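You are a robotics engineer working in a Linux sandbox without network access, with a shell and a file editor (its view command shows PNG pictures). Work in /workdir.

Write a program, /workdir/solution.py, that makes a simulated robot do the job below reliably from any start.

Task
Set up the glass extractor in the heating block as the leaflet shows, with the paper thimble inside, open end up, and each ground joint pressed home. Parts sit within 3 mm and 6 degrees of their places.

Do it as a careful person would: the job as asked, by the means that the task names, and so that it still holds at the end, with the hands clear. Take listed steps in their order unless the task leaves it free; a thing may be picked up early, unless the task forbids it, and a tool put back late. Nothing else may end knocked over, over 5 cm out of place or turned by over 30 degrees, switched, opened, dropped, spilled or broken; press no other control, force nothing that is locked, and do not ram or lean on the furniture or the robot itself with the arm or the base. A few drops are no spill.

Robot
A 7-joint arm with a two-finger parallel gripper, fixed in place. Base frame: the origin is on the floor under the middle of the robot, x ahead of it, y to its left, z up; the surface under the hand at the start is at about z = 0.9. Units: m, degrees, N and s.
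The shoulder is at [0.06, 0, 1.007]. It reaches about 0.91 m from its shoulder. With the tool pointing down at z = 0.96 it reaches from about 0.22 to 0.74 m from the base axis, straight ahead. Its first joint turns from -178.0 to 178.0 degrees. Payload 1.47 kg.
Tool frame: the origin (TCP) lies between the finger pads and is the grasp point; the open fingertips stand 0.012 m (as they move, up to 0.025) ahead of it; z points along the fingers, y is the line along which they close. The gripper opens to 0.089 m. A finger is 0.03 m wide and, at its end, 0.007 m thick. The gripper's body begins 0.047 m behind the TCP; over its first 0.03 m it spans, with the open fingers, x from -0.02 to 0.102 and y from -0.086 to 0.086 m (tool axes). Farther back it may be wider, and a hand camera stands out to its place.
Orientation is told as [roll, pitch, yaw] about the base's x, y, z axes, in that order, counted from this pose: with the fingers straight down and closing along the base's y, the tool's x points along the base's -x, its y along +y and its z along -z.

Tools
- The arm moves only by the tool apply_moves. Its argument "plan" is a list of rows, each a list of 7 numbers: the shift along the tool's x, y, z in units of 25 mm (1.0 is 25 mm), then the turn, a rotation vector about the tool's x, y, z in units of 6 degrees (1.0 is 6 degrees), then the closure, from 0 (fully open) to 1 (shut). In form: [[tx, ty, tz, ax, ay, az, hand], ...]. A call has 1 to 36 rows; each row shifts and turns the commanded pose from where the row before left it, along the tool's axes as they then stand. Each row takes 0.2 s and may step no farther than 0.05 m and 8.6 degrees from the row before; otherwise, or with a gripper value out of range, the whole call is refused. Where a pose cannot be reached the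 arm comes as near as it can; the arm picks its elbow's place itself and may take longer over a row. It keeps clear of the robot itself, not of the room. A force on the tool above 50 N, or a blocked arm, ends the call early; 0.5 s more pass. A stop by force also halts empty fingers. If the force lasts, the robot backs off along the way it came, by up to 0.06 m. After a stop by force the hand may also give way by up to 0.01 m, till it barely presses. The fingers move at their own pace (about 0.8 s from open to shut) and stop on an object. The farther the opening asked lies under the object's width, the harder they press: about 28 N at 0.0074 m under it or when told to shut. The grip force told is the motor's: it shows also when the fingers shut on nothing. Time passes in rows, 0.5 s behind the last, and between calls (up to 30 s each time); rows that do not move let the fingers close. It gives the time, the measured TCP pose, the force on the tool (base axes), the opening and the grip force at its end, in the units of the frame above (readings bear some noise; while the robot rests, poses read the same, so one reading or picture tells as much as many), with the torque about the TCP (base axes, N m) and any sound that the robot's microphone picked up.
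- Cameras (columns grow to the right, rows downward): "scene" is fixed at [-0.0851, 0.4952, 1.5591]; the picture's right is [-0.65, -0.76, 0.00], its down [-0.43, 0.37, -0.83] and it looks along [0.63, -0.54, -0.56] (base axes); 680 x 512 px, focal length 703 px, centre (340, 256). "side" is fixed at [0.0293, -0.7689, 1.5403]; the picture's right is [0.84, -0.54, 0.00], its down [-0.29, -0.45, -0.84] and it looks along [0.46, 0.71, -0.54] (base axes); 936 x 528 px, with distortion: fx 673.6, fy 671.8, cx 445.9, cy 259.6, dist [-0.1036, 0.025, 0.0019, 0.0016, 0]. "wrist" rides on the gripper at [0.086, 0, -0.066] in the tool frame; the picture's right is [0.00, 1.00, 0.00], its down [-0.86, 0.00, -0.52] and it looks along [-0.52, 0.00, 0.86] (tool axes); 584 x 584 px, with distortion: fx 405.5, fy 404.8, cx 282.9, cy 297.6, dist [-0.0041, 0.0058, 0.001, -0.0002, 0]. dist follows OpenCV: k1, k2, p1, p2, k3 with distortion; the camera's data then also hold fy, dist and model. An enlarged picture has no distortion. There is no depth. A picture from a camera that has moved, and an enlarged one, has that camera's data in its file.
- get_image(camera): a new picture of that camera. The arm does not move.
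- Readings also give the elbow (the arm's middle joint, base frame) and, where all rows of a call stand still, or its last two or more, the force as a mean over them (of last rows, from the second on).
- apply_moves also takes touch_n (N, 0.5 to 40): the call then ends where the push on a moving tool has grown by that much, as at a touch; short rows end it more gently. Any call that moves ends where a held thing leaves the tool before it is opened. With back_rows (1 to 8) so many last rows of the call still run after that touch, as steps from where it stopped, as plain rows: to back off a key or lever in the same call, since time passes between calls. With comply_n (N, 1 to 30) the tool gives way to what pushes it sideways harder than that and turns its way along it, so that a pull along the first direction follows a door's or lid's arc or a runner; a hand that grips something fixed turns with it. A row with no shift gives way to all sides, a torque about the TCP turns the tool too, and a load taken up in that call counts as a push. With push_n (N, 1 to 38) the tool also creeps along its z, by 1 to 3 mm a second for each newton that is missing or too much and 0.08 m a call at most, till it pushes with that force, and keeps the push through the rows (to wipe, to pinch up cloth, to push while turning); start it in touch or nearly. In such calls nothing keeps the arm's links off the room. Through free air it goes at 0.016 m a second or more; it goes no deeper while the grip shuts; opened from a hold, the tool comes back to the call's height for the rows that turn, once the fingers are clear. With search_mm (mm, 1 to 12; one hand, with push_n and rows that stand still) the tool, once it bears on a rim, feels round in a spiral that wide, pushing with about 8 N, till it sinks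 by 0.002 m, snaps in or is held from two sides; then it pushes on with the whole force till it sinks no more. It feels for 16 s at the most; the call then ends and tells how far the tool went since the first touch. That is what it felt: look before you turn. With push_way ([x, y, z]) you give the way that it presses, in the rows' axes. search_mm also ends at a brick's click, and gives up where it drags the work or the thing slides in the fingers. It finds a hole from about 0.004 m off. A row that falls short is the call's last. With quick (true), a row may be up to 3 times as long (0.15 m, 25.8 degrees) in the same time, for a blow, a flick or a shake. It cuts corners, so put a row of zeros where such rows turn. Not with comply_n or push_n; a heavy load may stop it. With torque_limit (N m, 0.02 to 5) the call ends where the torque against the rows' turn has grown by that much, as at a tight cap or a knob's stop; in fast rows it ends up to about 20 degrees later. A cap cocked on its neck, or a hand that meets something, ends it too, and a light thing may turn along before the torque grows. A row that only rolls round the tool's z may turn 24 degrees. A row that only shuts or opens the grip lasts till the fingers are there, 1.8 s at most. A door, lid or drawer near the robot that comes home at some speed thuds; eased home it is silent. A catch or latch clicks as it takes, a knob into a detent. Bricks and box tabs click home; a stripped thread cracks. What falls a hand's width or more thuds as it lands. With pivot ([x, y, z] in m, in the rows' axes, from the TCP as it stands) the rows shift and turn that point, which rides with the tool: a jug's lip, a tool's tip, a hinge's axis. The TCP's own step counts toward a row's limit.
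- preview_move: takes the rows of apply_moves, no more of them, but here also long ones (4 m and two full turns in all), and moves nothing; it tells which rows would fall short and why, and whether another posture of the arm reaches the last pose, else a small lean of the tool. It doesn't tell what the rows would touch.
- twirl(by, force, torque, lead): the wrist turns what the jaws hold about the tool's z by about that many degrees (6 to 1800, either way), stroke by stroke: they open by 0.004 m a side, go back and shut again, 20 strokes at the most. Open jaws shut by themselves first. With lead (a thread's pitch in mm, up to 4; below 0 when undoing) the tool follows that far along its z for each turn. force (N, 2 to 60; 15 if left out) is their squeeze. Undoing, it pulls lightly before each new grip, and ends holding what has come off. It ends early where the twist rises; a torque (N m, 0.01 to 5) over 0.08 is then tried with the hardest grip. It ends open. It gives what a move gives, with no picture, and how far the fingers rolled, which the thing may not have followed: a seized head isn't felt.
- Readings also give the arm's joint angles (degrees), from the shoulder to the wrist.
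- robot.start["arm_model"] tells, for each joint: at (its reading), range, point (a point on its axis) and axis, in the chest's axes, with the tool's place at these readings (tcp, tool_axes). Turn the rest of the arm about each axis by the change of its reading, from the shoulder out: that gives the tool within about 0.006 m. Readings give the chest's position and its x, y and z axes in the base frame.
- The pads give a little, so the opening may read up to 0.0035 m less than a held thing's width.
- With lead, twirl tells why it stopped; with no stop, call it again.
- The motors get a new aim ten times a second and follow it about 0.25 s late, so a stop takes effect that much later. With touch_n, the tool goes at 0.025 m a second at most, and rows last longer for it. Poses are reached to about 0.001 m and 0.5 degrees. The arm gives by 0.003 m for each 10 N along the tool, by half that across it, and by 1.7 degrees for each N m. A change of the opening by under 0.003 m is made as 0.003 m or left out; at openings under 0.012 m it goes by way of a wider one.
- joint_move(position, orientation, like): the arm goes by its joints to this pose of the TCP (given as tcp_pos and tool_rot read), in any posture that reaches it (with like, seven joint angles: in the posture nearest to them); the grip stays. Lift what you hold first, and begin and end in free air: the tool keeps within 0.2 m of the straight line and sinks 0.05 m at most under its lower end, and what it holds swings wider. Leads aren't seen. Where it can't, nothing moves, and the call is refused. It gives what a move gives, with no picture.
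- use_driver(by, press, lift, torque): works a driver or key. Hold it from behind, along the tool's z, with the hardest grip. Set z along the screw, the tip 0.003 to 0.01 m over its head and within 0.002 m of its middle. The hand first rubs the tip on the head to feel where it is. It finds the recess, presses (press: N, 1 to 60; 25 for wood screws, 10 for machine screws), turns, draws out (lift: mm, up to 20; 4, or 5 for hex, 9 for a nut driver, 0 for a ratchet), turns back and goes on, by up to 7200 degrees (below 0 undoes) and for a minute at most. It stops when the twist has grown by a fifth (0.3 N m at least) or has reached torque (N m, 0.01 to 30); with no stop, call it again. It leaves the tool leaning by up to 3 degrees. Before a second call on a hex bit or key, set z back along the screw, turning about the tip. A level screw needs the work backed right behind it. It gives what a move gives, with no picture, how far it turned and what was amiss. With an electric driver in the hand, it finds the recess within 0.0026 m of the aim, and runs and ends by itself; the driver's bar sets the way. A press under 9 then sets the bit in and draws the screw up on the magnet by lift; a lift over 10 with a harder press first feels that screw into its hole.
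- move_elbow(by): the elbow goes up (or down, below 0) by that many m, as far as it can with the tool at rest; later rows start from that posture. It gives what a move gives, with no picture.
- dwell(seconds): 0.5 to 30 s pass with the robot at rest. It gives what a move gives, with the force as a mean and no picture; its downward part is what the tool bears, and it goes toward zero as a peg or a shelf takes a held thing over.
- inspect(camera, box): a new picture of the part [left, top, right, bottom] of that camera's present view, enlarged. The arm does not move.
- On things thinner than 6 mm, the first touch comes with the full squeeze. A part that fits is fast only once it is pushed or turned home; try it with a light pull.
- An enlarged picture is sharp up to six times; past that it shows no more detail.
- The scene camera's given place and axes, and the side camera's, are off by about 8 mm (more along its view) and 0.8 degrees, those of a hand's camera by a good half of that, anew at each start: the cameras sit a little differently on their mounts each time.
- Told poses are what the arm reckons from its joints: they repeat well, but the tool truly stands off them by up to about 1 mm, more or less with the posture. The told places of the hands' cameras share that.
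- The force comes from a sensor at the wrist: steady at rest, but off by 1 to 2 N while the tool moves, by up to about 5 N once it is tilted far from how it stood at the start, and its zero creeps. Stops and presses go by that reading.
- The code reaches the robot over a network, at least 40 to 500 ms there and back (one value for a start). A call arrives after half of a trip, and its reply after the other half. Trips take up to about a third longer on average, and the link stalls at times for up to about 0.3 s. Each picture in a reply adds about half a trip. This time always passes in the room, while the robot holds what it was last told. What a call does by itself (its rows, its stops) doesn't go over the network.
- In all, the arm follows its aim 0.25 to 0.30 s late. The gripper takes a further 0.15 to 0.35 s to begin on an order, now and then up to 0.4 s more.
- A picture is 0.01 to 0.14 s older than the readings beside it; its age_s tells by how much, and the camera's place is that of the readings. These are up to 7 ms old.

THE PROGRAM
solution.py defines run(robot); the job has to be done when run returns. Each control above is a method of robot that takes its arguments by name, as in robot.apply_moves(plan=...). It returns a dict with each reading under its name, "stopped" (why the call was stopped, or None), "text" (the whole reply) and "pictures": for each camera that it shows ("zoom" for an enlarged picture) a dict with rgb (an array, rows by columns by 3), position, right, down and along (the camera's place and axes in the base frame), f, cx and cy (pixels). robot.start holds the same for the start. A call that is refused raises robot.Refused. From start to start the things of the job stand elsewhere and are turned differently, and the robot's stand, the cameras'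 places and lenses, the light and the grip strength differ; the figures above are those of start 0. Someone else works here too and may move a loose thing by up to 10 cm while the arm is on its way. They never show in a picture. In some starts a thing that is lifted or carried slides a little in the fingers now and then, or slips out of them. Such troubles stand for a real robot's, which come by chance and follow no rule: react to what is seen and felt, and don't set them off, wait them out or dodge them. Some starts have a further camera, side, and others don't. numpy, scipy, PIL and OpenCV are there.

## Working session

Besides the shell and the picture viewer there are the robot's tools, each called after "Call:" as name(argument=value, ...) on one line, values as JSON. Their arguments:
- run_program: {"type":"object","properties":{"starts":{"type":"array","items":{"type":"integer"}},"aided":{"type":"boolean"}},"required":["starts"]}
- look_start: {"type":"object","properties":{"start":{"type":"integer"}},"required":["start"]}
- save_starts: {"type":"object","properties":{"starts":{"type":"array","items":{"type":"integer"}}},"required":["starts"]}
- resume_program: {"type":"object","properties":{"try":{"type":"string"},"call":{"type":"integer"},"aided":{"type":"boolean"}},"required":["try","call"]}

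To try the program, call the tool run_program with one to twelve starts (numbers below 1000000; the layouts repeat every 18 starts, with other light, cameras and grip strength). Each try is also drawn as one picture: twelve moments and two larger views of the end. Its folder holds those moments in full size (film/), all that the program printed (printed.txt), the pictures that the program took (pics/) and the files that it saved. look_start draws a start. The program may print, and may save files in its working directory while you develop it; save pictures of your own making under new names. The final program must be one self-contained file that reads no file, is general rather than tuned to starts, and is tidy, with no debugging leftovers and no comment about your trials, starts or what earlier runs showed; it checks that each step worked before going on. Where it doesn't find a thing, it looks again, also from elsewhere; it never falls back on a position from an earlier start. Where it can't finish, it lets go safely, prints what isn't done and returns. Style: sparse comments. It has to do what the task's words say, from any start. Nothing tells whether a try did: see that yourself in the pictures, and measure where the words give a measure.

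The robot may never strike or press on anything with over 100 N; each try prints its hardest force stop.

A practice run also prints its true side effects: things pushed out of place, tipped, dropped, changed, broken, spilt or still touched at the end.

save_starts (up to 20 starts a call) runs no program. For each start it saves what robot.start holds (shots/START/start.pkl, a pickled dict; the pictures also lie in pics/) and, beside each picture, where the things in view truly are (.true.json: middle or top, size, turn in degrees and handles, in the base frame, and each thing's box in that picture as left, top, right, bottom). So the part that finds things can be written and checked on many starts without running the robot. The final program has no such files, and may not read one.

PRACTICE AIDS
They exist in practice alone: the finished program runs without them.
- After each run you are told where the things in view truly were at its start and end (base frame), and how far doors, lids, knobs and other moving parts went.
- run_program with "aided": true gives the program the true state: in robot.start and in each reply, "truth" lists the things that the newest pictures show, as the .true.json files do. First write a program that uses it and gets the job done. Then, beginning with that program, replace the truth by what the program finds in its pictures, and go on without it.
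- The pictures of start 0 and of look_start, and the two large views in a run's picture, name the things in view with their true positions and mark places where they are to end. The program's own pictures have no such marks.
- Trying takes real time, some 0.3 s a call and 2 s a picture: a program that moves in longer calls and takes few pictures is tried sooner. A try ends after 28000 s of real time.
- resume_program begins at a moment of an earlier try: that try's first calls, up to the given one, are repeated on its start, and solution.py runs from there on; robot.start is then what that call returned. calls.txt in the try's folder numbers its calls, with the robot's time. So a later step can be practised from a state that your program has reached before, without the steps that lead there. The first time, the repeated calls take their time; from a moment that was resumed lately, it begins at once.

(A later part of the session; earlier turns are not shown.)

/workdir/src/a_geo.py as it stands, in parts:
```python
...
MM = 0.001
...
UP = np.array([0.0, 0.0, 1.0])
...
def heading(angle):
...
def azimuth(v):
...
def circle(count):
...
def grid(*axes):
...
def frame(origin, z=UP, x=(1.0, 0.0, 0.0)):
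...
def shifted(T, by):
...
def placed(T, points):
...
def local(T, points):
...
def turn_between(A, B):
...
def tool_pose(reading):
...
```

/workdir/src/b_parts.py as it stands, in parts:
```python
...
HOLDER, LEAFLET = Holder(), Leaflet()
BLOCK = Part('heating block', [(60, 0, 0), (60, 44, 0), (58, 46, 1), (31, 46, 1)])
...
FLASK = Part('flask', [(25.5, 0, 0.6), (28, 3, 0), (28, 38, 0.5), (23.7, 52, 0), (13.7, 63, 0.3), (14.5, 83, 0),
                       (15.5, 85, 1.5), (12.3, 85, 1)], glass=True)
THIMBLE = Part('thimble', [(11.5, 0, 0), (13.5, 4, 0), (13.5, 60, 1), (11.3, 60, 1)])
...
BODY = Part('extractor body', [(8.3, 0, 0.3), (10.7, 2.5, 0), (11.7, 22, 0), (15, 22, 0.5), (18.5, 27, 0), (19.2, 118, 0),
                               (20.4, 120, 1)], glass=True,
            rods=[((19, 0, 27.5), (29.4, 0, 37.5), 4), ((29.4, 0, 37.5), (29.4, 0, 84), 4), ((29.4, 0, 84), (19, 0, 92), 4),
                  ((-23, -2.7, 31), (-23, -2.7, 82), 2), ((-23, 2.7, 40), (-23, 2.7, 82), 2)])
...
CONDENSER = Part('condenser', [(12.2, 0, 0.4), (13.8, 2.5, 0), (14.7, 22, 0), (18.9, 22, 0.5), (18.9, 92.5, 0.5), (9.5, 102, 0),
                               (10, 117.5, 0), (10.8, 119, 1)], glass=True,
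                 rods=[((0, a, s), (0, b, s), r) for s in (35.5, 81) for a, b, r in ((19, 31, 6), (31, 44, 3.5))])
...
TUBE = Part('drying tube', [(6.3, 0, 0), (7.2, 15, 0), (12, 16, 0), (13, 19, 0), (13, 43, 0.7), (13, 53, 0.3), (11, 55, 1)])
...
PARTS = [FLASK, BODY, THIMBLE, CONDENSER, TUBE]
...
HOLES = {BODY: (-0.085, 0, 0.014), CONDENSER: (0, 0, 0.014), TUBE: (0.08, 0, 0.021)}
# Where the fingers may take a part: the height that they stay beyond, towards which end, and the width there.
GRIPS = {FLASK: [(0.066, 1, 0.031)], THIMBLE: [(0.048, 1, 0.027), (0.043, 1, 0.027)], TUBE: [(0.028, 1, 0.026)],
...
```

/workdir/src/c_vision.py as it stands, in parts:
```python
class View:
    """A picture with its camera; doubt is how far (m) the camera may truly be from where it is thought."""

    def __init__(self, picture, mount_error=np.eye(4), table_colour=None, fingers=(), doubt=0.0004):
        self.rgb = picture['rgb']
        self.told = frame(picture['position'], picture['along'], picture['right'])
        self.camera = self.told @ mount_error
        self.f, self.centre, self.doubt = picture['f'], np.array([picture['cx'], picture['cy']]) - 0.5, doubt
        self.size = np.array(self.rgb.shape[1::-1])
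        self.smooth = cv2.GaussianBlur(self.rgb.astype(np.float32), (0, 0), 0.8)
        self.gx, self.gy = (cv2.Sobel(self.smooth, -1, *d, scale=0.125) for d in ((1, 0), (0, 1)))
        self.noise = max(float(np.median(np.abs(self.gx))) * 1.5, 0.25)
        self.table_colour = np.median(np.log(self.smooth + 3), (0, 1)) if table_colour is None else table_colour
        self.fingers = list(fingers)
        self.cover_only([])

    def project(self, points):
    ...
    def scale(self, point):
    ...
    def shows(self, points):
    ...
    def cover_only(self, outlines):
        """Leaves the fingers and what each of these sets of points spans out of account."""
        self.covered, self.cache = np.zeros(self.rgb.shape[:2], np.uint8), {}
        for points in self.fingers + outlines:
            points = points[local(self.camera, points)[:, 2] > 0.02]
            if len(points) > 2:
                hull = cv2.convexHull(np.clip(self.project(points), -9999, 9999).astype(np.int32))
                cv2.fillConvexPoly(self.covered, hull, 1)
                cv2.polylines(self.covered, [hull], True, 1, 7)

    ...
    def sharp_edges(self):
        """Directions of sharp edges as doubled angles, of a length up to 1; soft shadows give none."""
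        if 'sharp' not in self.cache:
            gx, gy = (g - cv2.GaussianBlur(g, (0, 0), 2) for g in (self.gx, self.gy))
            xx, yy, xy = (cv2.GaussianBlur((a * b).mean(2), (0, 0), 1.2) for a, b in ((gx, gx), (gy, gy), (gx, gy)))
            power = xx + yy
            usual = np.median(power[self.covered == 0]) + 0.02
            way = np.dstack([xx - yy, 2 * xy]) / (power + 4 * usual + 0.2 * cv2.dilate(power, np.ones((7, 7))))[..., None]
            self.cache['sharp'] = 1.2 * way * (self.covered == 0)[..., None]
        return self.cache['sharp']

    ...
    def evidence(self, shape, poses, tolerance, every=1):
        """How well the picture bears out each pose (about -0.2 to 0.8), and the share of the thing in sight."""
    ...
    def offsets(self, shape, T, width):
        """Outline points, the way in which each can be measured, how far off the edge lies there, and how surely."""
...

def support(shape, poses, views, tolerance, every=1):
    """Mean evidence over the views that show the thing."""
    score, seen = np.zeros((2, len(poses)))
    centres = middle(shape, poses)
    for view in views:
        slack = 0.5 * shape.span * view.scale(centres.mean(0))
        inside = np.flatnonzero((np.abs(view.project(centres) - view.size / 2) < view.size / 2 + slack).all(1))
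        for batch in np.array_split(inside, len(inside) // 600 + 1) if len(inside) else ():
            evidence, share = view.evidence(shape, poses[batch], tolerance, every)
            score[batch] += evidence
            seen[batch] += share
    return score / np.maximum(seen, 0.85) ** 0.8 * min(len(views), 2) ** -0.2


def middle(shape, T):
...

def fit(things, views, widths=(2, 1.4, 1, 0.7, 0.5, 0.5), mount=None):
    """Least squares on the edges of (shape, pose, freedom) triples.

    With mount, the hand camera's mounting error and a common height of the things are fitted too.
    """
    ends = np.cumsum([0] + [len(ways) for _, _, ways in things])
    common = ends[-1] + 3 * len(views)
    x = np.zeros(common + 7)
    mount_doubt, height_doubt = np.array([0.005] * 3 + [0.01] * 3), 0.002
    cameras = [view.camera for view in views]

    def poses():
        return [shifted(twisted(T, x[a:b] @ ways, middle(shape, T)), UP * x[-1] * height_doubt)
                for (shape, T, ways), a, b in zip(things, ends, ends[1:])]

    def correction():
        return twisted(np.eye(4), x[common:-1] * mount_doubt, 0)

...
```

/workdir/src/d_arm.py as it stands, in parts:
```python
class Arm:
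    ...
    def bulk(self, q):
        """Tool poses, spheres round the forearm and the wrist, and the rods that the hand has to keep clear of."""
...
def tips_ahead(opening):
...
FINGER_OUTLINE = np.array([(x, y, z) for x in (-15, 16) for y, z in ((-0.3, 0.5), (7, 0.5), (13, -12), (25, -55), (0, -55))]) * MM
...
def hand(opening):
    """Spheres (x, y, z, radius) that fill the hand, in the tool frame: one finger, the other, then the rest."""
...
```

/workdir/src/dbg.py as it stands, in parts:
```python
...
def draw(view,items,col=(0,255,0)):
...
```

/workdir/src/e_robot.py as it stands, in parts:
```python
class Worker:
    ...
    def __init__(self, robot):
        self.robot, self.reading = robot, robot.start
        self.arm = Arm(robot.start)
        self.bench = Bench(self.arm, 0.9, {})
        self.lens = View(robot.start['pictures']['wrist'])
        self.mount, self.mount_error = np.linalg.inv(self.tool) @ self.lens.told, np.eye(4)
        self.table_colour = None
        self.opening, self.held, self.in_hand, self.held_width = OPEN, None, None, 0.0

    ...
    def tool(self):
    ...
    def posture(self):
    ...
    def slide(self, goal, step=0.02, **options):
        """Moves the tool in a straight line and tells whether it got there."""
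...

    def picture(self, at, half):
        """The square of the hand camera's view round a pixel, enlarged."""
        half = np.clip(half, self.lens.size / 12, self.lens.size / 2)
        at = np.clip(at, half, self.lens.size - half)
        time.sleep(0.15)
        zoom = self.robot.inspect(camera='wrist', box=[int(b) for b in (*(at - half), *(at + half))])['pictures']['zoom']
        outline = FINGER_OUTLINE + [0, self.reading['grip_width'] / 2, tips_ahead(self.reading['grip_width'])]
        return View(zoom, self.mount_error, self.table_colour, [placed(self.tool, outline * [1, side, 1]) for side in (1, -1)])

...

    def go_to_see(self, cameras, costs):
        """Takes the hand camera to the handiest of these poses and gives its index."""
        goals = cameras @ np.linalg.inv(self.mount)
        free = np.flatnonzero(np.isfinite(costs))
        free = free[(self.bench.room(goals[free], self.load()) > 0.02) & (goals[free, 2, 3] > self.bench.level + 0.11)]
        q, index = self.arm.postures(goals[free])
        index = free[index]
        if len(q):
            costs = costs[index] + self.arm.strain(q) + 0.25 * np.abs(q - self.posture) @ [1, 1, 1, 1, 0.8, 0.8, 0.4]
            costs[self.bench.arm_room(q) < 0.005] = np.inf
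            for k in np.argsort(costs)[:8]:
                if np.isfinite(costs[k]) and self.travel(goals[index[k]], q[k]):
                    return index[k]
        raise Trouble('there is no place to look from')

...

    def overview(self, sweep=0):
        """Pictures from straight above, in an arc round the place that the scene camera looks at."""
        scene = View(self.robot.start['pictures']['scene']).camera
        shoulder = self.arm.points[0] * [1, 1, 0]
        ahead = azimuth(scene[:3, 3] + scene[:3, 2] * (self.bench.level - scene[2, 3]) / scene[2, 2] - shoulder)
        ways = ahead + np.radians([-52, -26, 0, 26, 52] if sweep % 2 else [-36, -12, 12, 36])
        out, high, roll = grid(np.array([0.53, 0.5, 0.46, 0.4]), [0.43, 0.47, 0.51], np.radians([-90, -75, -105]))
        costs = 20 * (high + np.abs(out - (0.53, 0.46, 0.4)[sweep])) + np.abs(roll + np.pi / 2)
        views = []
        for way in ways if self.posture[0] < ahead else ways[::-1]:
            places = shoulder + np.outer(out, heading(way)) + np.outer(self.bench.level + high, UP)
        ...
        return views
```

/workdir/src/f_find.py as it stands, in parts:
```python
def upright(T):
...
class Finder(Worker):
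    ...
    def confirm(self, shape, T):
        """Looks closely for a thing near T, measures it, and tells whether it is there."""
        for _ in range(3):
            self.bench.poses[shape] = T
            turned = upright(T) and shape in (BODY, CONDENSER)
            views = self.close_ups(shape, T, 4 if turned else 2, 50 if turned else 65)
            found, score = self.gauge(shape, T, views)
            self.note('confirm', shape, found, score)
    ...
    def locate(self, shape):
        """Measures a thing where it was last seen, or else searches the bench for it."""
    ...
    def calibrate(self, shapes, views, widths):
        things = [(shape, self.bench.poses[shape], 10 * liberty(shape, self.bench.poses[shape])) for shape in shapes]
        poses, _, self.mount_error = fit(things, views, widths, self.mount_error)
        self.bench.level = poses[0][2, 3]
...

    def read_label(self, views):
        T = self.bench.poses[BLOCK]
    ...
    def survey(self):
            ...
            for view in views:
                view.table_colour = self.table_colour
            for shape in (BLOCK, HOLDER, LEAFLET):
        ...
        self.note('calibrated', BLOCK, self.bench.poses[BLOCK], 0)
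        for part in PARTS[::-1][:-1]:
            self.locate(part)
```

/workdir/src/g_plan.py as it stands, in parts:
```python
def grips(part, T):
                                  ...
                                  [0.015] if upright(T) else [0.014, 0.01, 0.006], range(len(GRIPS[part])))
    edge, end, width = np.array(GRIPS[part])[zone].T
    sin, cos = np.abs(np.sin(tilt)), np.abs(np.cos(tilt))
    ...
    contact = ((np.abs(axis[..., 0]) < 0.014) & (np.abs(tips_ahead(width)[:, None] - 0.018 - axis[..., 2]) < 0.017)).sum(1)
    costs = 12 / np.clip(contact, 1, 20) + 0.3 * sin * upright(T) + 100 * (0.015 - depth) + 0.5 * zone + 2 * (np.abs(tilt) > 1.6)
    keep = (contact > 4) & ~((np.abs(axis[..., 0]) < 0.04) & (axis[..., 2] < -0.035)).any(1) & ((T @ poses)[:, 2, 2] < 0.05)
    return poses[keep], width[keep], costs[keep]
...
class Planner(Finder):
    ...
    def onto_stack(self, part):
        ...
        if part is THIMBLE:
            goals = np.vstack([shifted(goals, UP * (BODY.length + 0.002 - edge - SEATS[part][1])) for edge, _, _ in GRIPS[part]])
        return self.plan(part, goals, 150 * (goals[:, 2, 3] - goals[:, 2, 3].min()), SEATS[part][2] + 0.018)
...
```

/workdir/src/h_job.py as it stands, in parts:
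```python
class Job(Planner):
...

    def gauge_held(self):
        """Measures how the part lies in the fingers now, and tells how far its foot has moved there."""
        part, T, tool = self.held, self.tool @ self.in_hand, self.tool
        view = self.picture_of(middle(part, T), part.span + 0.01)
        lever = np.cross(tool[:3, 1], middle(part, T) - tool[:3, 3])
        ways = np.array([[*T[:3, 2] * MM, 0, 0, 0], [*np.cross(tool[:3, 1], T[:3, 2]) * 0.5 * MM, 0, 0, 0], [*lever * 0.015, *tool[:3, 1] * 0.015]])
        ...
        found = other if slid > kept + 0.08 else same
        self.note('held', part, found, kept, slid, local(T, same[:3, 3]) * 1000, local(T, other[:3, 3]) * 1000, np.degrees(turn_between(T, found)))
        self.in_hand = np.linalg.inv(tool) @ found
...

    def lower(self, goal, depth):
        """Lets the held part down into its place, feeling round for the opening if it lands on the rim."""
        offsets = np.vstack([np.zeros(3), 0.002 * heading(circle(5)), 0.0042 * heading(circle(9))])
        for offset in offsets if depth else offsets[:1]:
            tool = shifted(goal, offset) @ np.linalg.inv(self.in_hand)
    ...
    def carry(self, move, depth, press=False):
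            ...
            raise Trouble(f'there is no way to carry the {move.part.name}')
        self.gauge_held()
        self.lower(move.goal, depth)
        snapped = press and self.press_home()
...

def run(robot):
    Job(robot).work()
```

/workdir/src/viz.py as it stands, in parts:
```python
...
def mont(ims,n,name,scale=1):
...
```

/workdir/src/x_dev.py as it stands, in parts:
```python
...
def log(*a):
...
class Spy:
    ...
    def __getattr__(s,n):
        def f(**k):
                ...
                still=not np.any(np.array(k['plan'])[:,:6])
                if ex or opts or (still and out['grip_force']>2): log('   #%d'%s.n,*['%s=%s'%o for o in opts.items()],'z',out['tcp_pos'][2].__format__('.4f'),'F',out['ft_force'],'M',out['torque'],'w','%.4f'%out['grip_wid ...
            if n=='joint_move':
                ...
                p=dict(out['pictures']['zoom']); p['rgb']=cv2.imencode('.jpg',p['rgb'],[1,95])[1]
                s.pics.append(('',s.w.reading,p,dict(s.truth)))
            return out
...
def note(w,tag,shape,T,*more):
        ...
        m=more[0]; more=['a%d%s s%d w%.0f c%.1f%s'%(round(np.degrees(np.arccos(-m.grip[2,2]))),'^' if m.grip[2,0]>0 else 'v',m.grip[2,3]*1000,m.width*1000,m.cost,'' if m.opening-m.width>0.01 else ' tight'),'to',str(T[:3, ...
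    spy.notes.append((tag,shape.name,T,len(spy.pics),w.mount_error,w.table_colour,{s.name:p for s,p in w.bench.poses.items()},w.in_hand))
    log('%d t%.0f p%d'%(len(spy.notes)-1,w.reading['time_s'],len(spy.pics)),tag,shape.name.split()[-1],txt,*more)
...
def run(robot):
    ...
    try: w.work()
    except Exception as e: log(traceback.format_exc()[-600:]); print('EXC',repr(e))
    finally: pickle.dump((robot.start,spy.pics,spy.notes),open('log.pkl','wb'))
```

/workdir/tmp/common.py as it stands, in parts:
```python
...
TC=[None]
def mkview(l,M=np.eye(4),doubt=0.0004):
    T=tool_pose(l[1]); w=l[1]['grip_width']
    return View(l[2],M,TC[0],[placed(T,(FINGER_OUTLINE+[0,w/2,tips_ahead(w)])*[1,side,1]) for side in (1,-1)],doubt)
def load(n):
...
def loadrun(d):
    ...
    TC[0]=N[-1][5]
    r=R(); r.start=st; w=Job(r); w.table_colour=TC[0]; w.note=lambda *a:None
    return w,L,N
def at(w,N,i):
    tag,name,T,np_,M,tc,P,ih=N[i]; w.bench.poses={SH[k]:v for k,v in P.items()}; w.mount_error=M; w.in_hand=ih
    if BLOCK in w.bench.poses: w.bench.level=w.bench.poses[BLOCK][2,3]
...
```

```bash
cd /workdir; cat $(ls -d runs/* | tail -1)/log.txt
```

```text
0 t16 p16 survey block e[1.  3.1 0. ] dyaw 22.2 tilt 0.0/0 0.74
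1 t16 p16 survey holder e[-1.6  2.2  0. ] dyaw -0.1 tilt 0.0/0 0.83
2 t16 p16 survey leaflet e[-4.9  1.   0. ] tilt 0.0/0 1.11
3 t16 p16 survey tube e[-1.2  0.4 -0.5] tilt 0.0/0 0.58
4 t16 p16 survey condenser e[ -6.9   9.9 -10. ] dyaw -1.8 tilt 87.6/90 0.74
5 t16 p16 survey flask e[ 0.3  0.6 -0.5] tilt 0.0/0 0.47
6 t16 p16 survey thimble e[-0.1 -0.8 -1. ] tilt 0.0/0 0.64
7 t16 p16 survey body e[-3.9  2.6  4.1] dyaw -174.9 tilt 91.2/89 0.66
8 t65 p20 calibrated block e[-0.4  1.2 -0. ] dyaw 0.5 tilt 0.0/0 0
9 t74 p22 confirm tube e[-0.5  1.2  0.5] tilt 0.0/0 0.50
10 t80 p24 confirm condenser e[-1.   1.2 -0.7] dyaw 3.1 tilt 90.9/90 0.83
11 t91 p26 confirm thimble e[-1.3  0.3 -0. ] tilt 0.0/0 0.77
12 t99 p28 confirm body e[-1.4  0.5 -1.2] dyaw 0.8 tilt 89.5/89 0.42
13 t108 p30 confirm flask e[-1.5  1.1  0.5] tilt 0.0/0 0.44
14 t108 p30 move flask  a0v s90 w31 c1.5 to [ 0.476 -0.061  0.914]
15 t116 p31 hover flask e[-1.5  1.1  0.5] tilt 0.0/0 0.43
   #62 touch_n=8 z 0.9900 F [-0.3, 0.2, 0.2] M [-0.04, -0.04, -0.01] w 0.0471 0.10
   #63 z 0.9904 F [0.3, -0.3, 0.6] M [0.01, 0.0, 0.0] w 0.0309 28.00
16 t130 p32 held flask e[-0.5  1.3 -0.6] tilt 0.2/0 0.32 0.31 [-0.   0.   0.5] [ 1.2 -4.6 -4. ] [ 0.  0. -0.]
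   #71 touch_n=4 z 1.0041 F [-0.1, -0.1, 0.8] M [0.01, 0.05, 0.0] w 0.0309 27.40 TOUCH
17 t135 p32 lower flask  0.19 [0. 0. 0.]
18 t143 p34 confirm flask e[-0.3  0.6  0.5] tilt 0.0/0 0.43
19 t153 p36 confirm body e[-1.4  1.  -1.9] dyaw 1.6 tilt 90.7/89 0.41
20 t153 p36 move body  a60v s121 w41 c3.1 to [ 0.601 -0.092  0.914]
21 t161 p37 hover body e[-1.4  1.  -1.9] dyaw 1.6 tilt 90.7/89 0.40
   #88 touch_n=8 z 0.9313 F [-0.3, -0.3, 0.0] M [0.02, -0.04, -0.01] w 0.0567 0.10
   #89 z 0.9315 F [-0.1, -0.4, -0.1] M [0.05, -0.02, 0.01] w 0.0408 27.60
22 t174 p38 held body e[ 1.   1.9 -0.2] dyaw -0.6 tilt 0.5/1 0.41 0.44 [-0.1  0.1 -0.9] [-2.5  4.   0. ] [0.1 0.  0. ]
   #96 touch_n=4 z 1.0374 F [0.0, -0.1, 0.3] M [0.0, 0.03, 0.02] w 0.0408 27.30 TOUCH
23 t178 p38 lower body  -0.09 [0. 0. 0.]
24 t203 p42 confirm body e[ 0.   1.1 -0. ] dyaw -0.8 tilt 0.0/0 0.62
25 t203 p42 move body  a0v s120 w41 c1.3 to [ 0.476 -0.061  0.977]
26 t212 p43 hover body e[ 0.   1.1 -0. ] dyaw -0.8 tilt 0.0/0 0.65
   #119 touch_n=8 z 1.0340 F [0.1, -0.1, 0.4] M [0.0, 0.01, -0.01] w 0.0567 0.10
   #120 z 1.0342 F [-0.1, 0.2, 0.1] M [-0.02, -0.05, -0.01] w 0.0405 27.70
27 t223 p44 held body e[-0.1  1.  -0.2] dyaw -0.8 tilt 0.1/0 0.62 0.62 [-0.   0.2  0.2] [-0.   3.9 -1.6] [0. 0. 0.]
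   #126 touch_n=4 z 1.0983 F [-0.1, -0.3, 0.7] M [0.02, 0.06, -0.01] w 0.0405 26.90 TOUCH
28 t228 p44 lower body  1.28 [0. 0. 0.]
   #127 push_n=22 z 1.0969 F [-1.1, 0.4, 17.6] M [0.03, 0.23, -0.01] w 0.0405 27.20 heard: snap
   #128 push_n=2 z 1.0971 F [0.9, -0.2, 2.3] M [0.03, -0.23, -0.01] w 0.0405 27.50
29 t250 p48 confirm body e[-0.5  1.1 -0. ] dyaw -0.4 tilt 0.0/0 0.61
30 t259 p50 confirm thimble e[-1.5  0.2 -0. ] tilt 0.0/0 0.77
31 t259 p50 move thimble  a0v s72 w27 c3.0 to [ 0.475 -0.062  1.056]
32 t265 p51 hover thimble e[-1.5  0.2 -0. ] tilt 0.0/0 0.67
   #149 touch_n=8 z 0.9728 F [0.3, 0.1, 0.3] M [-0.03, 0.04, -0.01] w 0.0423 0.00
   #150 z 0.9725 F [0.3, -0.3, 0.2] M [0.05, 0.03, -0.02] w 0.0261 18.50
33 t276 p52 held thimble e[-0.5  1.2 -0.7] tilt 0.0/0 0.59 0.59 [-0.1  0.1 -0.2] [-0.   0.  -0.7] [-0. -0.  0.]
   #156 touch_n=4 z 1.1278 F [0.1, 0.4, 0.3] M [-0.06, 0.01, -0.01] w 0.0261 17.90
34 t280 p52 lower thimble  -0.85 [0. 0. 0.]
35 t288 p54 confirm thimble e[-1.3  3.1 -0. ] tilt 0.0/1 0.33
36 t297 p56 confirm condenser e[-0.6  0.8  1.3] dyaw -0.3 tilt 89.8/90 0.88
37 t297 p56 move condenser  a60^ s128 w22 c2.9 to [ 0.609 -0.177  0.914]
38 t305 p57 hover condenser e[-0.6  0.8  1.3] dyaw -0.3 tilt 89.8/90 0.99
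   #173 touch_n=8 z 0.9346 F [0.6, 0.7, 0.7] M [-0.06, 0.04, -0.02] w 0.0372 0.00
   #174 z 0.9346 F [0.0, 0.6, 1.1] M [-0.02, -0.02, -0.01] w 0.0216 28.00
39 t321 p58 held condenser e[-1.9 -1.7 12.9] dyaw -8.5 tilt 8.1/5 0.08 0.49 [-0.6  0.1  0.1] [-17.6   3.7  14. ] [ 1.7  8.  -0. ]
   #182 touch_n=4 z 1.0659 F [0.8, 1.5, 1.0] M [-0.01, -0.05, -0.04] w 0.0216 28.40 TOUCH
40 t324 p58 lower condenser  33.31 [0. 0. 0.]
   #185 touch_n=4 z 1.0655 F [0.8, 0.0, 1.9] M [-0.06, 0.0, -0.09] w 0.0216 28.00 TOUCH
41 t327 p58 lower condenser  32.91 [2. 0. 0.]
   #188 touch_n=4 z 1.0655 F [0.2, 0.2, 1.5] M [-0.07, 0.0, -0.05] w 0.0216 28.20 TOUCH
42 t330 p58 lower condenser  32.91 [0.6 1.9 0. ]
   #191 touch_n=4 z 1.0652 F [0.2, 0.2, 1.6] M [-0.07, 0.03, -0.07] w 0.0216 28.00 TOUCH
43 t333 p58 lower condenser  32.61 [-1.6  1.2  0. ]
   #194 touch_n=4 z 1.0649 F [0.4, 0.5, 1.3] M [-0.07, 0.01, -0.07] w 0.0216 28.10 TOUCH
44 t336 p58 lower condenser  32.31 [-1.6 -1.2  0. ]
   #197 touch_n=4 z 1.0646 F [0.5, 0.4, 1.7] M [-0.1, 0.01, -0.07] w 0.0216 27.80 TOUCH
45 t339 p58 lower condenser  32.01 [ 0.6 -1.9  0. ]
   #200 touch_n=4 z 1.0647 F [0.3, 0.2, 1.3] M [-0.12, 0.03, -0.07] w 0.0216 28.30 TOUCH
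46 t342 p58 lower condenser  32.11 [4.2 0.  0. ]
   #203 touch_n=4 z 1.0648 F [0.0, 0.7, 1.6] M [-0.08, 0.07, -0.06] w 0.0216 28.00 TOUCH
47 t346 p58 lower condenser  32.21 [3.2 2.7 0. ]
   #206 touch_n=4 z 1.0651 F [-0.2, 0.8, 1.6] M [-0.06, 0.11, -0.07] w 0.0216 28.20 TOUCH
48 t349 p58 lower condenser  32.51 [0.7 4.1 0. ]
   #209 touch_n=4 z 1.0646 F [0.3, 0.7, 1.6] M [-0.04, 0.04, -0.08] w 0.0216 28.00 TOUCH
49 t352 p58 lower condenser  32.01 [-2.1  3.6  0. ]
   #212 touch_n=4 z 1.0644 F [1.0, 0.7, 0.6] M [-0.1, -0.03, -0.06] w 0.0216 28.40 TOUCH
50 t355 p58 lower condenser  31.81 [-3.9  1.4  0. ]
   #215 touch_n=4 z 1.0644 F [0.9, 1.1, 1.5] M [0.02, 0.05, -0.1] w 0.0216 27.90 TOUCH
51 t358 p58 lower condenser  31.81 [-3.9 -1.4  0. ]
   #218 touch_n=4 z 1.0637 F [-0.3, 0.4, 1.9] M [-0.09, 0.1, -0.07] w 0.0216 28.20 TOUCH
52 t361 p58 lower condenser  31.11 [-2.1 -3.6  0. ]
   #221 touch_n=4 z 1.0635 F [0.2, 0.7, 1.3] M [-0.02, 0.05, -0.04] w 0.0216 28.00 TOUCH
53 t364 p58 lower condenser  30.91 [ 0.7 -4.1  0. ]
   #224 touch_n=4 z 1.0636 F [-0.8, 0.9, 1.8] M [0.0, 0.19, -0.07] w 0.0216 27.60 TOUCH
54 t367 p58 lower condenser  31.01 [ 3.2 -2.7  0. ]
ceback (most recent call last):
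  File "solution.py", line 1311, in run
    try: w.work()
         ~~~~~~^^
  File "solution.py", line 1257, in work
    self.install(part)
    ~~~~~~~~~~~~^^^^^^
  File "solution.py", line 1245, in install
    self.carry(move, 0.022 if part in HOLES else 0)
    ~~~~~~~~~~^^^^^^^^^^^^^^^^^^^^^^^^^^^^^^^^^^^^^
  File "solution.py", line 1221, in carry
    self.lower(move.goal, depth)
    ~~~~~~~~~~^^^^^^^^^^^^^^^^^^
  File "solution.py", line 1195, in lower
    raise Trouble(f'the {self.held.name} does not go in')
<run_path>.Trouble: the condenser does not go in
```

```bash
cd /workdir; cat > tmp/v.py <<'EOF'
exec(open('tmp/common.py').read())
w,L,N=loadrun(sys.argv[1]); ims=[]
for a in sys.argv[2:]:
    i,_,k=a.partition(':'); s,T,n,M=at(w,N,int(i))
    for l in L[n-int(k or 1):n]: ims.append(draw(mkview(l,M),[(s,T)]))
mont(ims,min(len(ims),4),'tmp/a.png',min(1,2.7/min(len(ims),4)))
EOF
python3 tmp/v.py 018 22 27 39; python3 - <<'EOF'
exec(open('/workdir/tmp/common.py').read())
w,L,N=loadrun('018'); print(L[57][3]['coil condenser']); print(L[57][1]['tcp_pos'],L[57][1]['tool_rot']); s,T,n,M=at(w,N,39); print(tool_pose(L[57][1])@w.in_hand*1000)
EOF
```

```text
{'name': 'coil condenser', 'centre': [0.596, -0.184, 1.019], 'size': [0.038, 0.063, 0.119], 'yaw': 96.0, 'tilt': 5, 'foot_top_z': [0.957, 1.081]}
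[0.613, -0.1623, 1.0877] [0.3, 59.9, 75.7]
[[  45.2  -998.98    1.91  608.85]
 [ 998.97   45.19   -3.09 -176.92]
 [   3.      2.05  999.99  958.72]
 [   0.      0.      0.   1000.  ]]
```

View /workdir/tmp/a.png

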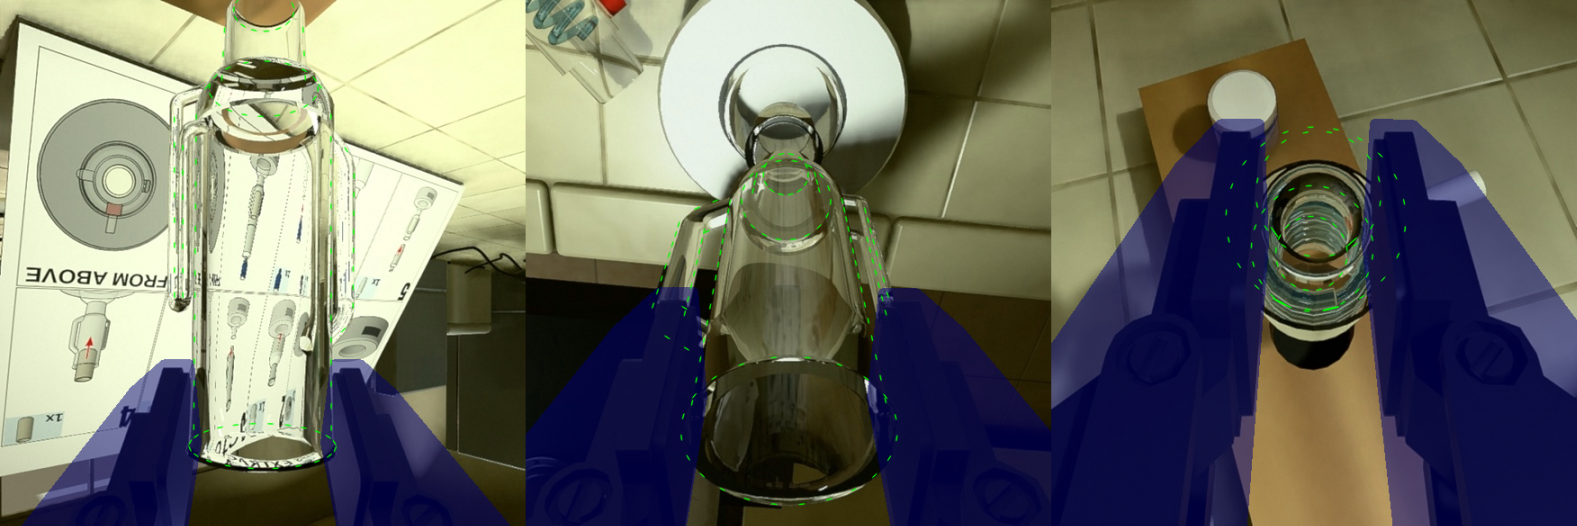

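```bash
cd /workdir; python3 - <<'EOF'
def sub(f,a,b):
    s=open(f).read(); assert a in s,(f,a); open(f,'w').write(s.replace(a,b))
# vision
sub('src/c_vision.py',"table_colour=None, fingers=(), doubt=0.0004):","table_colour=None, hidden=(), doubt=0.0004):")
sub('src/c_vision.py',"self.fingers = list(fingers)","self.hidden = list(hidden)")
sub('src/c_vision.py',"self.fingers + outlines","self.hidden + outlines")
sub('src/c_vision.py',"Leaves the fingers and what","Leaves the robot and what")
sub('src/c_vision.py',"usual = np.median(power[self.covered == 0]) + 0.02","usual = np.median(power if self.covered.all() else power[self.covered == 0]) + 0.02")
sub('src/c_vision.py',"0.5, 0.5), mount=None):","0.5, 0.5), mount=None, height_doubt=0.0):")
sub('src/c_vision.py',"    mount_doubt, height_doubt = np.array([0.005] * 3 + [0.01] * 3), 0.002\n","    mount_doubt = np.array([0.007] * 3 + [0.012] * 3)\n")
sub('src/c_vision.py',"With mount, the hand camera's mounting error and a common height of the things are fitted too.","With mount, the camera's mounting error is fitted too, and with height_doubt a common height of the things.")
sub('src/c_vision.py','''def support(''','''class Camera:
    def __init__(self, robot, name):
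        self.robot, self.name = robot, name
        self.lens = View(robot.start['pictures'][name])
        self.barrel = robot.start['pictures'][name].get('dist', [0])[0]
        self.error, self.table_colour = np.eye(4), None

    def picture(self, at, half, hidden):
        """The part of the camera's view round a pixel, enlarged."""
        half = np.clip(half, self.lens.size / 12, self.lens.size / 2)
        at = np.clip(at, half, self.lens.size - half)
        time.sleep(0.15)
        zoom = self.robot.inspect(camera=self.name, box=[int(b) for b in (*(at - half), *(at + half))])['pictures']['zoom']
        return View(zoom, self.error, self.table_colour, hidden, 0.0004 if self.name == 'wrist' else 0.001)

    def picture_of(self, centre, span, hidden):
        self.lens.camera = self.lens.told @ self.error
        off = self.lens.project(centre) - self.lens.centre
        at = self.lens.centre + off * (1 + self.barrel * min(off @ off / self.lens.f ** 2, 1))
        return self.picture(at, span * self.lens.scale(centre) * self.lens.size / self.lens.size.min(), hidden)


def support(''')
# robot
s=open('src/e_robot.py').read()
a=s.index("        self.lens = View("); b=s.index("        self.opening, self.held")
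s=s[:a]+'''        self.wrist, self.fixed = Camera(robot, 'wrist'), []
        self.mount = np.linalg.inv(self.tool) @ self.wrist.lens.told
'''+s[b:]
a=s.index("    def picture(self"); b=s.index("    def go_to_see")
s=s[:a]+'''    def fingers(self):
        outline = FINGER_OUTLINE + [0, self.reading['grip_width'] / 2, tips_ahead(self.reading['grip_width'])]
        return [placed(self.tool, outline * [1, side, 1]) for side in (1, -1)]

    def picture_of(self, centre, span):
        self.wrist.lens.told = self.tool @ self.mount
        return self.wrist.picture_of(centre, span, self.fingers())

    def picture_from(self, camera, centre, span):
        """A picture by a fixed camera, without what the arm hides in it."""
        _, centres, rods = self.arm.bulk(self.posture[None])
        spheres = hand(self.reading['grip_width'])
        spheres = spheres[spheres[:, 3] > 0.012]
        spheres = np.vstack([np.c_[placed(self.tool, spheres[:, :3]), spheres[:, 3]], np.c_[centres[0], np.full(len(centres[0]), 0.055)],
                             *(np.c_[np.linspace(a[0], b[0], 8), np.full(8, 0.07)] for a, b, _ in rods[:2])])
        eye = camera.lens.told
        spheres = spheres[local(eye, spheres[:, :3])[:, 2] < local(eye, centre)[2] + 0.02]
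        ring = heading(circle(10)) @ eye[:3, :3].T
        return camera.picture_of(centre, span, self.fingers() + [s[:3] + s[3] * ring for s in spheres])

    def tiles(self):
        size = self.wrist.lens.size
        return [self.wrist.picture(size * at, size / 4, self.fingers()) for at in np.transpose(grid([0.25, 0.75], [0.25, 0.75]))]

'''+s[b:]
open('src/e_robot.py','w').write(s)
sub('src/f_find.py',"poses, _, self.mount_error = fit(things, views, widths, self.mount_error)","poses, _, self.wrist.error = fit(things, views, widths, self.wrist.error, 0.002)")
sub('src/f_find.py',"            self.table_colour = np.median","            self.wrist.table_colour = np.median")
sub('src/f_find.py',"view.table_colour = self.table_colour","view.table_colour = self.wrist.table_colour")
sub('src/f_find.py','''    def read_label(''','''    def align(self, camera):
        """Finds how a fixed camera truly stands, from the large things, and tells whether that worked."""
        things = [(shape, self.bench.poses[shape], np.zeros((0, 6))) for shape in (BLOCK, HOLDER, LEAFLET)]
        spots = self.spots([middle(shape, T) for shape, T, _ in things], 0.1, 1e4)
        u, v = camera.lens.project(spots[camera.lens.shows(spots)]).astype(int).T
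        camera.table_colour = np.median(np.log(camera.lens.smooth[v, u] + 3), 0)
        views = [self.picture_from(camera, middle(shape, T), 0.8 * shape.span + 0.04) for shape, T, _ in things]
        shifts = np.c_[(*grid(*[np.arange(-42, 43, 2) * MM] * 2),)] @ camera.lens.told[:3, :2].T
        shift = shifts[sum(support(shape, shifted(T, shifts), [view], 3 * MM) for (shape, T, _), view in zip(things, views)).argmax()]
        for view in views:
            view.camera, view.doubt = shifted(view.camera, -shift), 0.0
        _, scores, camera.error = fit(things, views, (5, 4, 3, 2, 1.4, 1, 0.7, 0.7), np.linalg.inv(views[0].told) @ views[0].camera)
        self.note('align', BLOCK, self.bench.poses[BLOCK], camera.name, *scores, camera.error[:3, 3] * 1000, np.degrees(turn_between(np.eye(4), camera.error)))
        return min(scores[:2]) > 0.2

    def read_label(''')
sub('src/f_find.py','''        for part in PARTS[::-1][:-1]:
            self.locate(part)
''','''        for part in PARTS[::-1][:-1]:
            self.locate(part)
        self.park()
        cameras = [Camera(self.robot, name) for name in self.robot.start['pictures'] if name != 'wrist']
        self.fixed = [camera for camera in cameras if self.align(camera)]
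''')
sub('src/e_robot.py','''    def overview(self''','''    def park(self):
        """Lifts the hand well clear of everything."""
        way, out, high = grid(azimuth(self.tool[:3, 3]) + np.radians([0, -20, 20]), [0.38, 0.45], [0.48, 0.54])
        places = heading(way) * out[:, None] + np.outer(self.bench.level + high, UP)
        self.go_to_see(frame(places, -UP, heading(way + np.pi / 2)) @ frame(0.0, (0.52, 0, 0.86), (0, 1, 0))[None, :, :] * 0 + frame(places, -UP, -heading(way)) @ self.mount, -20 * high)

    def overview(self''')
sub('src/e_robot.py',"frame(places, -UP, heading(way + np.pi / 2)) @ frame(0.0, (0.52, 0, 0.86), (0, 1, 0))[None, :, :] * 0 + ","")
sub('src/e_robot.py',"[0.38, 0.45], [0.48, 0.54])","[0.36, 0.42], [0.36, 0.42])")
# planner
sub('src/g_plan.py',"+ 0.5 * zone + 2 * (np.abs(tilt) > 1.6)","+ 2 * (np.abs(tilt) > 1.6)\n    costs += poor * (not upright(T)) + 0.5 * zone * upright(T)")
sub('src/g_plan.py',"edge, end, width = np.array","edge, end, width, poor = np.array")
sub('src/g_plan.py',"for edge, _, _ in GRIPS","for edge, *_ in GRIPS")
s=open('src/b_parts.py').read()
a=s.index("# Where the fingers may")
s=s[:a]+'''# Where the fingers may take a part: the height that they stay beyond, towards which end, the width there,
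# and how poorly that holds it while it is level.
GRIPS = {FLASK: [(0.066, 1, 0.031, 0)], THIMBLE: [(0.048, 1, 0.027, 0), (0.043, 1, 0.027, 0)], TUBE: [(0.028, 1, 0.026, 0)],
         BODY: [(0.097, 1, 0.0408, 0), (0.105, 1, 0.0408, 1), (0.021, -1, 0.0234, 1), (0.014, -1, 0.0228, 2)],
         CONDENSER: [(0.103, 1, 0.0216, 2), (0.0433, 1, 0.0378, 0), (0.021, -1, 0.0294, 1), (0.014, -1, 0.0288, 2)]}
'''
open('src/b_parts.py','w').write(s)
# job
s=open('src/h_job.py').read()
s=s.replace('''        view = self.picture_of(middle(part, T), part.span + 0.01)
''','''        views = [self.picture_of(middle(part, T), part.span + 0.02)]
        views += [self.picture_from(camera, middle(part, T), part.span + 0.03) for camera in self.fixed]
''')
a=s.index("    def gauge_held"); b=s.index("    def lower")
s=s[:a]+s[a:b].replace("[view]","views")+s[b:]
s=s.replace("np.degrees(turn_between(T, found)))","np.degrees(turn_between(T, found)), np.array([view.evidence(bare, found[None], MM) for view in views]).ravel() * 100)")
s=s.replace("        self.gauge_held()\n","""        for _ in range(3):
            if self.gauge_held() < 0.002:
                break
            self.slide(shifted(move.goal, UP * move.rise) @ np.linalg.inv(self.in_hand))
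""")
s=s.replace("for offset in offsets if depth else offsets[:1]:","for offset in offsets[:6] if depth else offsets[:1]:")
open('src/h_job.py','w').write(s)
sub('src/x_dev.py',"w.mount_error,w.table_colour,","w.wrist.error,w.wrist.table_colour,")
sub('src/x_dev.py',"s.pics.append(('',s.w.reading,p,dict(s.truth)))","s.pics.append((k['camera'],s.w.reading,p,dict(s.truth)))")
sub('src/x_dev.py',"def run(robot):","""_picture=Camera.picture
def picture(c,at,half,hidden):
    v=_picture(c,at,half,hidden); c.robot.pics[-1]+=((c.error,c.table_colour,hidden,v.doubt),); return v
Camera.picture=picture
def run(robot):""")
sub('src/x_dev.py',"if ex or opts or (still and out['grip_force']>2):","if [e for e in ex if 'as much as' not in e] or k.get('push_n',0)>5 or (still and not opts and out['grip_force']>2):")
sub('src/x_dev.py',"traceback.format_exc()[-600:]","'' if isinstance(e,Trouble) else traceback.format_exc()[-600:]")
sub('tmp/common.py',"def mkview(l,M=np.eye(4),doubt=0.0004):\n","def mkview(l,M=np.eye(4),doubt=0.0004):\n    if len(l)>4: return View(l[2],M if l[0]=='wrist' else l[4][0],TC[0] if l[0]=='wrist' else l[4][1],l[4][2],l[4][3])\n")
sub('tmp/common.py',"w.table_colour=TC[0]","w.wrist.table_colour=TC[0]")
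sub('tmp/common.py',"w.mount_error=M","w.wrist.error=M")
EOF
bash dev.sh; python3 -c "import solution"; python3 tmp/t15.py 1 17
cat > lg.sh <<'EOF'
# usage: lg.sh RUNPREFIX REGEX
for d in $(ls -d /workdir/runs/$1* ); do echo "== $(basename $d)"; grep -E "$2" $d/log.txt | sed 's/  */ /g; s/\[ /[/g; s/ \]/]/g; s/ tilt 0.0\/0//'; done
EOF
```

```text
 1 | extr st a60v w40 c2.9 a0v w40 c1.3 | cond st a75^ w37 c3.6 a0v w21 c1.5 6s
17 | extr st a75v w40 c3.5 a15^ w40 c1.8 | cond st NONE lay a90v w37 c7.8 st NONE a60v w21 c2.6 7s
```

Call:
run_program(starts=[1,2], aided=true)

```text
start 1: the program ran to its end; ended at 487 s after 289 calls; force stops 0; side effects: none; picture: runs/019_start1/film.png
truly, at the start (base frame, m): heating block middle [0.476, -0.062, 0.923], turned 96.0 degrees; extraction flask middle [0.554, 0.327, 0.942], turned -40.0 degrees; paper thimble middle [0.54, 0.185, 0.93], turned 21.0 degrees; extractor body middle [0.628, 0.094, 0.918], turned -32.0 degrees; coil condenser middle [0.522, 0.051, 0.915], turned -48.0 degrees; drying tube middle [0.617, -0.258, 0.948], turned -85.0 degrees
truly, at the end (base frame, m): heating block middle [0.476, -0.062, 0.923], turned 96.0 degrees; extraction flask middle [0.476, -0.062, 0.956], turned -86.0 degrees; paper thimble middle [0.475, -0.062, 1.041], turned -1.0 degrees; extractor body middle [0.475, -0.058, 1.037], turned 96.0 degrees; coil condenser middle [0.463, -0.061, 1.135], turned 86.0 degrees; drying tube middle [0.476, -0.062, 1.207], turned -69.0 degrees; glassware holder middle [0.609, -0.178, 0.918], turned -85.0 degrees
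truly, parts that move: jet pump knob turns from 0 (shut) to 180 (open) degrees: 0 at the start, 0 to 0 on the way, 0 at the end

start 2: the program ran to its end; ended at 286 s after 168 calls; force stops 1, the hardest at 51 N; side effects: sox body is still touched; picture: runs/019_start2/film.png
truly, at the start (base frame, m): heating block middle [0.469, -0.04, 0.923], turned -84.0 degrees; extraction flask middle [0.552, 0.178, 0.942], turned 158.0 degrees; paper thimble middle [0.609, 0.048, 0.93], turned 4.0 degrees; extractor body middle [0.681, -0.066, 0.918], turned 8.0 degrees; coil condenser middle [0.69, -0.261, 0.915], turned -14.0 degrees; drying tube middle [0.595, -0.239, 0.948], turned -90.0 degrees; glassware holder middle [0.595, -0.159, 0.918], turned -90.0 degrees
truly, at the end (base frame, m): heating block middle [0.469, -0.04, 0.923], turned -84.0 degrees; extraction flask middle [0.468, -0.04, 0.956], turned 128.0 degrees; paper thimble middle [0.609, 0.048, 0.93], turned 4.0 degrees; extractor body middle [0.597, -0.25, 1.041], turned -58.0 degrees; coil condenser middle [0.69, -0.261, 0.915], turned -14.0 degrees; drying tube middle [0.596, -0.241, 0.948], turned -91.0 degrees; glassware holder middle [0.595, -0.16, 0.918], turned -90.0 degrees; spring clamp middle [0.864, -0.561, 1.173], turned 90.0 degrees; filter head middle [0.835, -0.601, 1.143], turned 90.0 degrees; leaflet middle [0.858, 0.122, 1.033], turned -99.0 degrees; filter flask middle [0.842, -0.601, 1.02], turned 90.0 degrees
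truly, parts that move: jet pump knob turns from 0 (shut) to 180 (open) degrees: 0 at the start, 0 to 0 on the way, 0 at the end
EXC Trouble('the extractor body does not go in')
```

```bash
cd /workdir; bash lg.sh 019 'align|held|move|lower|#.*(heard|left|push)|confirm (condenser|tube)|rror|line'
```

```text
== 019_start1
9 t75 p22 confirm tube e[-0.5 1.3 0.5] 0.49
10 t83 p24 confirm condenser e[-1. 1.2 -0.7] dyaw 3.2 tilt 90.9/90 0.81
13 t106 p31 align block e[-0.3 1.1 0.] dyaw 0.5 scene 0.69 1.00 0.98 [2.8 4.7 -19.] [0.4 -0.2 0.5]
14 t106 p34 align block e[-0.3 1.1 0.] dyaw 0.5 side 0.87 0.95 0.99 [-2.8 4.4 -5.3] [0. -0.2 -0.1]
16 t122 p36 move flask a0v s90 w31 c1.5 to [0.476 -0.061 0.914]
18 t142 p40 held flask e[-0.1 1.2 0.5] tilt 0.1/0 0.36 0.36 [-0. 0.2 -0.1] [0. -0.1 0.1] [0.1 0. -0.] [29.6 77.5 16.6 37.8 14.3 50.5]
19 t148 p40 lower flask -0.09 [0. 0. 0.]
22 t164 p44 move body a60v s121 w41 c2.7 to [0.601 -0.093 0.914]
24 t185 p48 held body e[1.6 0.1 -0.1] dyaw -0.2 tilt 0.7/1 0.57 0.57 [-0. 0. -1.] [-0.6 0.9 -1.2] [-0.1 -0.1 0.] [35.9 75. 34.6 66. 21.1 31.4]
25 t191 p48 lower body -0.17 [0. 0. 0.]
27 t216 p52 move body a0v s120 w41 c1.3 to [0.476 -0.061 0.977]
29 t234 p56 held body e[-0.7 1.2 -0.1] dyaw -0.3 tilt 0.4/0 0.66 0.66 [0. 0.1 -0.1] [0.1 0.3 -0.5] [0. -0. 0.] [48.8 73.1 37.6 55.4 32. 61.2]
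30 t240 p56 lower body 1.35 [0. 0. 0.]
 #139 push_n=22 z 1.0975 F [-3.3, 0.3, 19.2] M [0.0, 0.31, 0.01] w 0.0393 27.50 heard: snap
33 t270 p62 move thimble a0v s72 w27 c3.0 to [0.475 -0.061 1.056]
35 t288 p66 held thimble e[-0.9 1.6 0.1] tilt 0.7/1 0.60 0.60 [0.1 0.3 0.6] [0. 0.1 0.6] [0.1 -0. 0.] [44.5 68.6 12.6 30.2 10.4 18.9]
36 t294 p66 lower thimble 0.22 [0. 0. 0.]
38 t312 p70 confirm condenser e[-0.6 1.2 0.7] dyaw 0.1 tilt 89.9/90 0.84
39 t312 p70 move condenser a75^ s64 w38 c3.5 to [0.609 -0.177 0.914]
41 t335 p74 held condenser e[-0.8 2.1 -0.3] dyaw -5.4 tilt 0.3/0 0.65 0.68 [0.3 -0.2 -0.1] [1.3 -0.8 0.] [-0.1 -0.2 -0.] [40.3 74. 1.7 7.9 42.9 43.9]
42 t341 p74 lower condenser -0.17 [0. 0. 0.]
43 t367 p78 confirm condenser e[0.4 -0.7 0.5] dyaw 10.0 0.86
44 t367 p78 move condenser a0v s127 w22 c1.6 to [0.475 -0.061 1.075]
46 t393 p82 held condenser e[-1.2 -1.5 0.1] dyaw 9.6 tilt 0.1/0 0.84 0.84 [-0.1 -0. -0.3] [0.4 0.1 0.2] [-0. 0.1 -0.] [53.6 70.2 52. 70.9 65.2 63.4]
47 t398 p82 lower condenser 1.14 [0. 0. 0.]
 #236 push_n=22 z 1.2024 F [0.4, 0.5, 18.6] M [-0.02, 0.12, 0.01] w 0.0213 27.90 heard: snap
48 t426 p86 confirm condenser e[-0.3 0.7 -0.5] dyaw -1.1 0.91
49 t439 p88 confirm tube e[-0.8 1.2 0.5] 0.51
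50 t439 p88 move tube a0v s52 w26 c1.4 to [0.475 -0.061 1.179]
52 t461 p92 held tube e[-2.8 -0.8 -3.2] tilt 7.3/0 0.19 0.34 [-0. -0. 0.2] [-0.3 -0.2 -3.3] [-3.7 6.4 0.] [20.7 49.7 1.8 11.6 9.8 21.8]
53 t464 p95 held tube e[-4. -1.2 -3.1] tilt 0.2/7 0.42 0.46 [-0. -0. -0.1] [0.8 0.4 2.4] [0. -0. 0.] [27.3 49.7 -0.9 19. 16.3 20.1]
54 t470 p95 lower tube -0.82 [0. 0. 0.]
 #280 push_n=22 z 1.2317 F [0.9, -0.4, 22.0] M [0.13, 0.03, -0.05] w 0.0255 27.50
 #281 push_n=30 z 1.2302 F [-0.3, -0.6, 28.2] M [0.11, 0.06, -0.03] w 0.0255 28.00 heard: snap
55 t486 p97 confirm tube e[-1. 1. -0.5] 0.54
== 019_start2
9 t96 p26 confirm tube e[-44. 428.6 -35.8] tilt 92.0/0 0.11
11 t133 p44 confirm tube e[9.1 305.8 -31.4] tilt 117.5/0 0.10
13 t140 p46 confirm tube e[82.5 -34. -30.7] tilt 74.4/0 0.23
14 t146 p48 confirm condenser e[0.9 0.4 -0.9] dyaw 0.3 tilt 90.2/90 0.68
19 t185 p59 align block e[-0.1 0. 0.4] dyaw -0.0 scene 0.83 0.83 0.90 [-4.4 -2.6 4.5] [1.1 0. -0.3]
20 t185 p62 align block e[-0.1 0. 0.4] dyaw -0.0 side 0.82 0.87 0.92 [-7.4 2.9 -1.1] [0.1 -0. -0.4]
22 t199 p64 move flask a0v s90 w31 c1.4 to [0.469 -0.04 0.914]
24 t216 p68 held flask e[0.4 -0.1 1.] tilt 0.2/0 0.31 0.32 [0.3 0.3 0.2] [0.2 0.2 1.4] [0. -0. 0.] [18.1 73.2 13.6 36.6 14.1 35.6]
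25 t223 p68 lower flask -0.17 [0. 0. 0.]
28 t238 p72 move body a75^ s117 w41 c3.0 to [0.596 -0.244 0.914]
30 t262 p76 held body e[1. -2.2 -0.7] dyaw -0.8 tilt 1.1/1 0.38 0.39 [-0.4 0.7 -0.6] [-1.1 1.8 -1.3] [0.4 0.2 -0.] [26.4 84.2 13.2 23.6 5. 11.9]
31 t267 p76 lower body 43.66 [0. 0. 0.]
32 t271 p76 lower body 43.76 [2. 0. 0.]
33 t274 p76 lower body 43.56 [0.6 1.9 0.]
34 t278 p76 lower body 43.56 [-1.6 1.2 0.]
35 t282 p76 lower body 43.76 [-1.6 -1.2 0.]
36 t285 p76 lower body 43.56 [0.6 -1.9 0.]
```

```bash
cd /workdir; python3 tmp/v.py 019_start1 43:4 52:3; grep -E "survey|calib" runs/019_start2/log.txt
```

```text
0 t19 p16 survey block e[-1.9  1.1  0. ] dyaw -20.7 tilt 0.0/0 0.70
1 t19 p16 survey holder e[-0.1  1.4  0. ] dyaw -179.7 tilt 0.0/0 0.44
2 t19 p16 survey leaflet e[-0.4  5.1  0. ] tilt 0.0/0 0.93
3 t19 p16 survey tube e[-46.9 421.8 -20.4] tilt 0.0/0 0.25
4 t19 p16 survey condenser e[-20.4   7.9  11.5] dyaw -178.3 tilt 91.0/90 0.65
5 t19 p16 survey flask e[-1.2  2.6  0.6] tilt 0.0/0 0.43
6 t19 p16 survey thimble e[-1.1  1.8  0.1] tilt 0.0/0 0.55
7 t19 p16 survey body e[-6.6  1.8 -1.1] dyaw -178.4 tilt 89.1/89 0.45
8 t88 p24 calibrated block e[-0.1  0.   0.4] dyaw -0.0 tilt 0.0/0 0
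```

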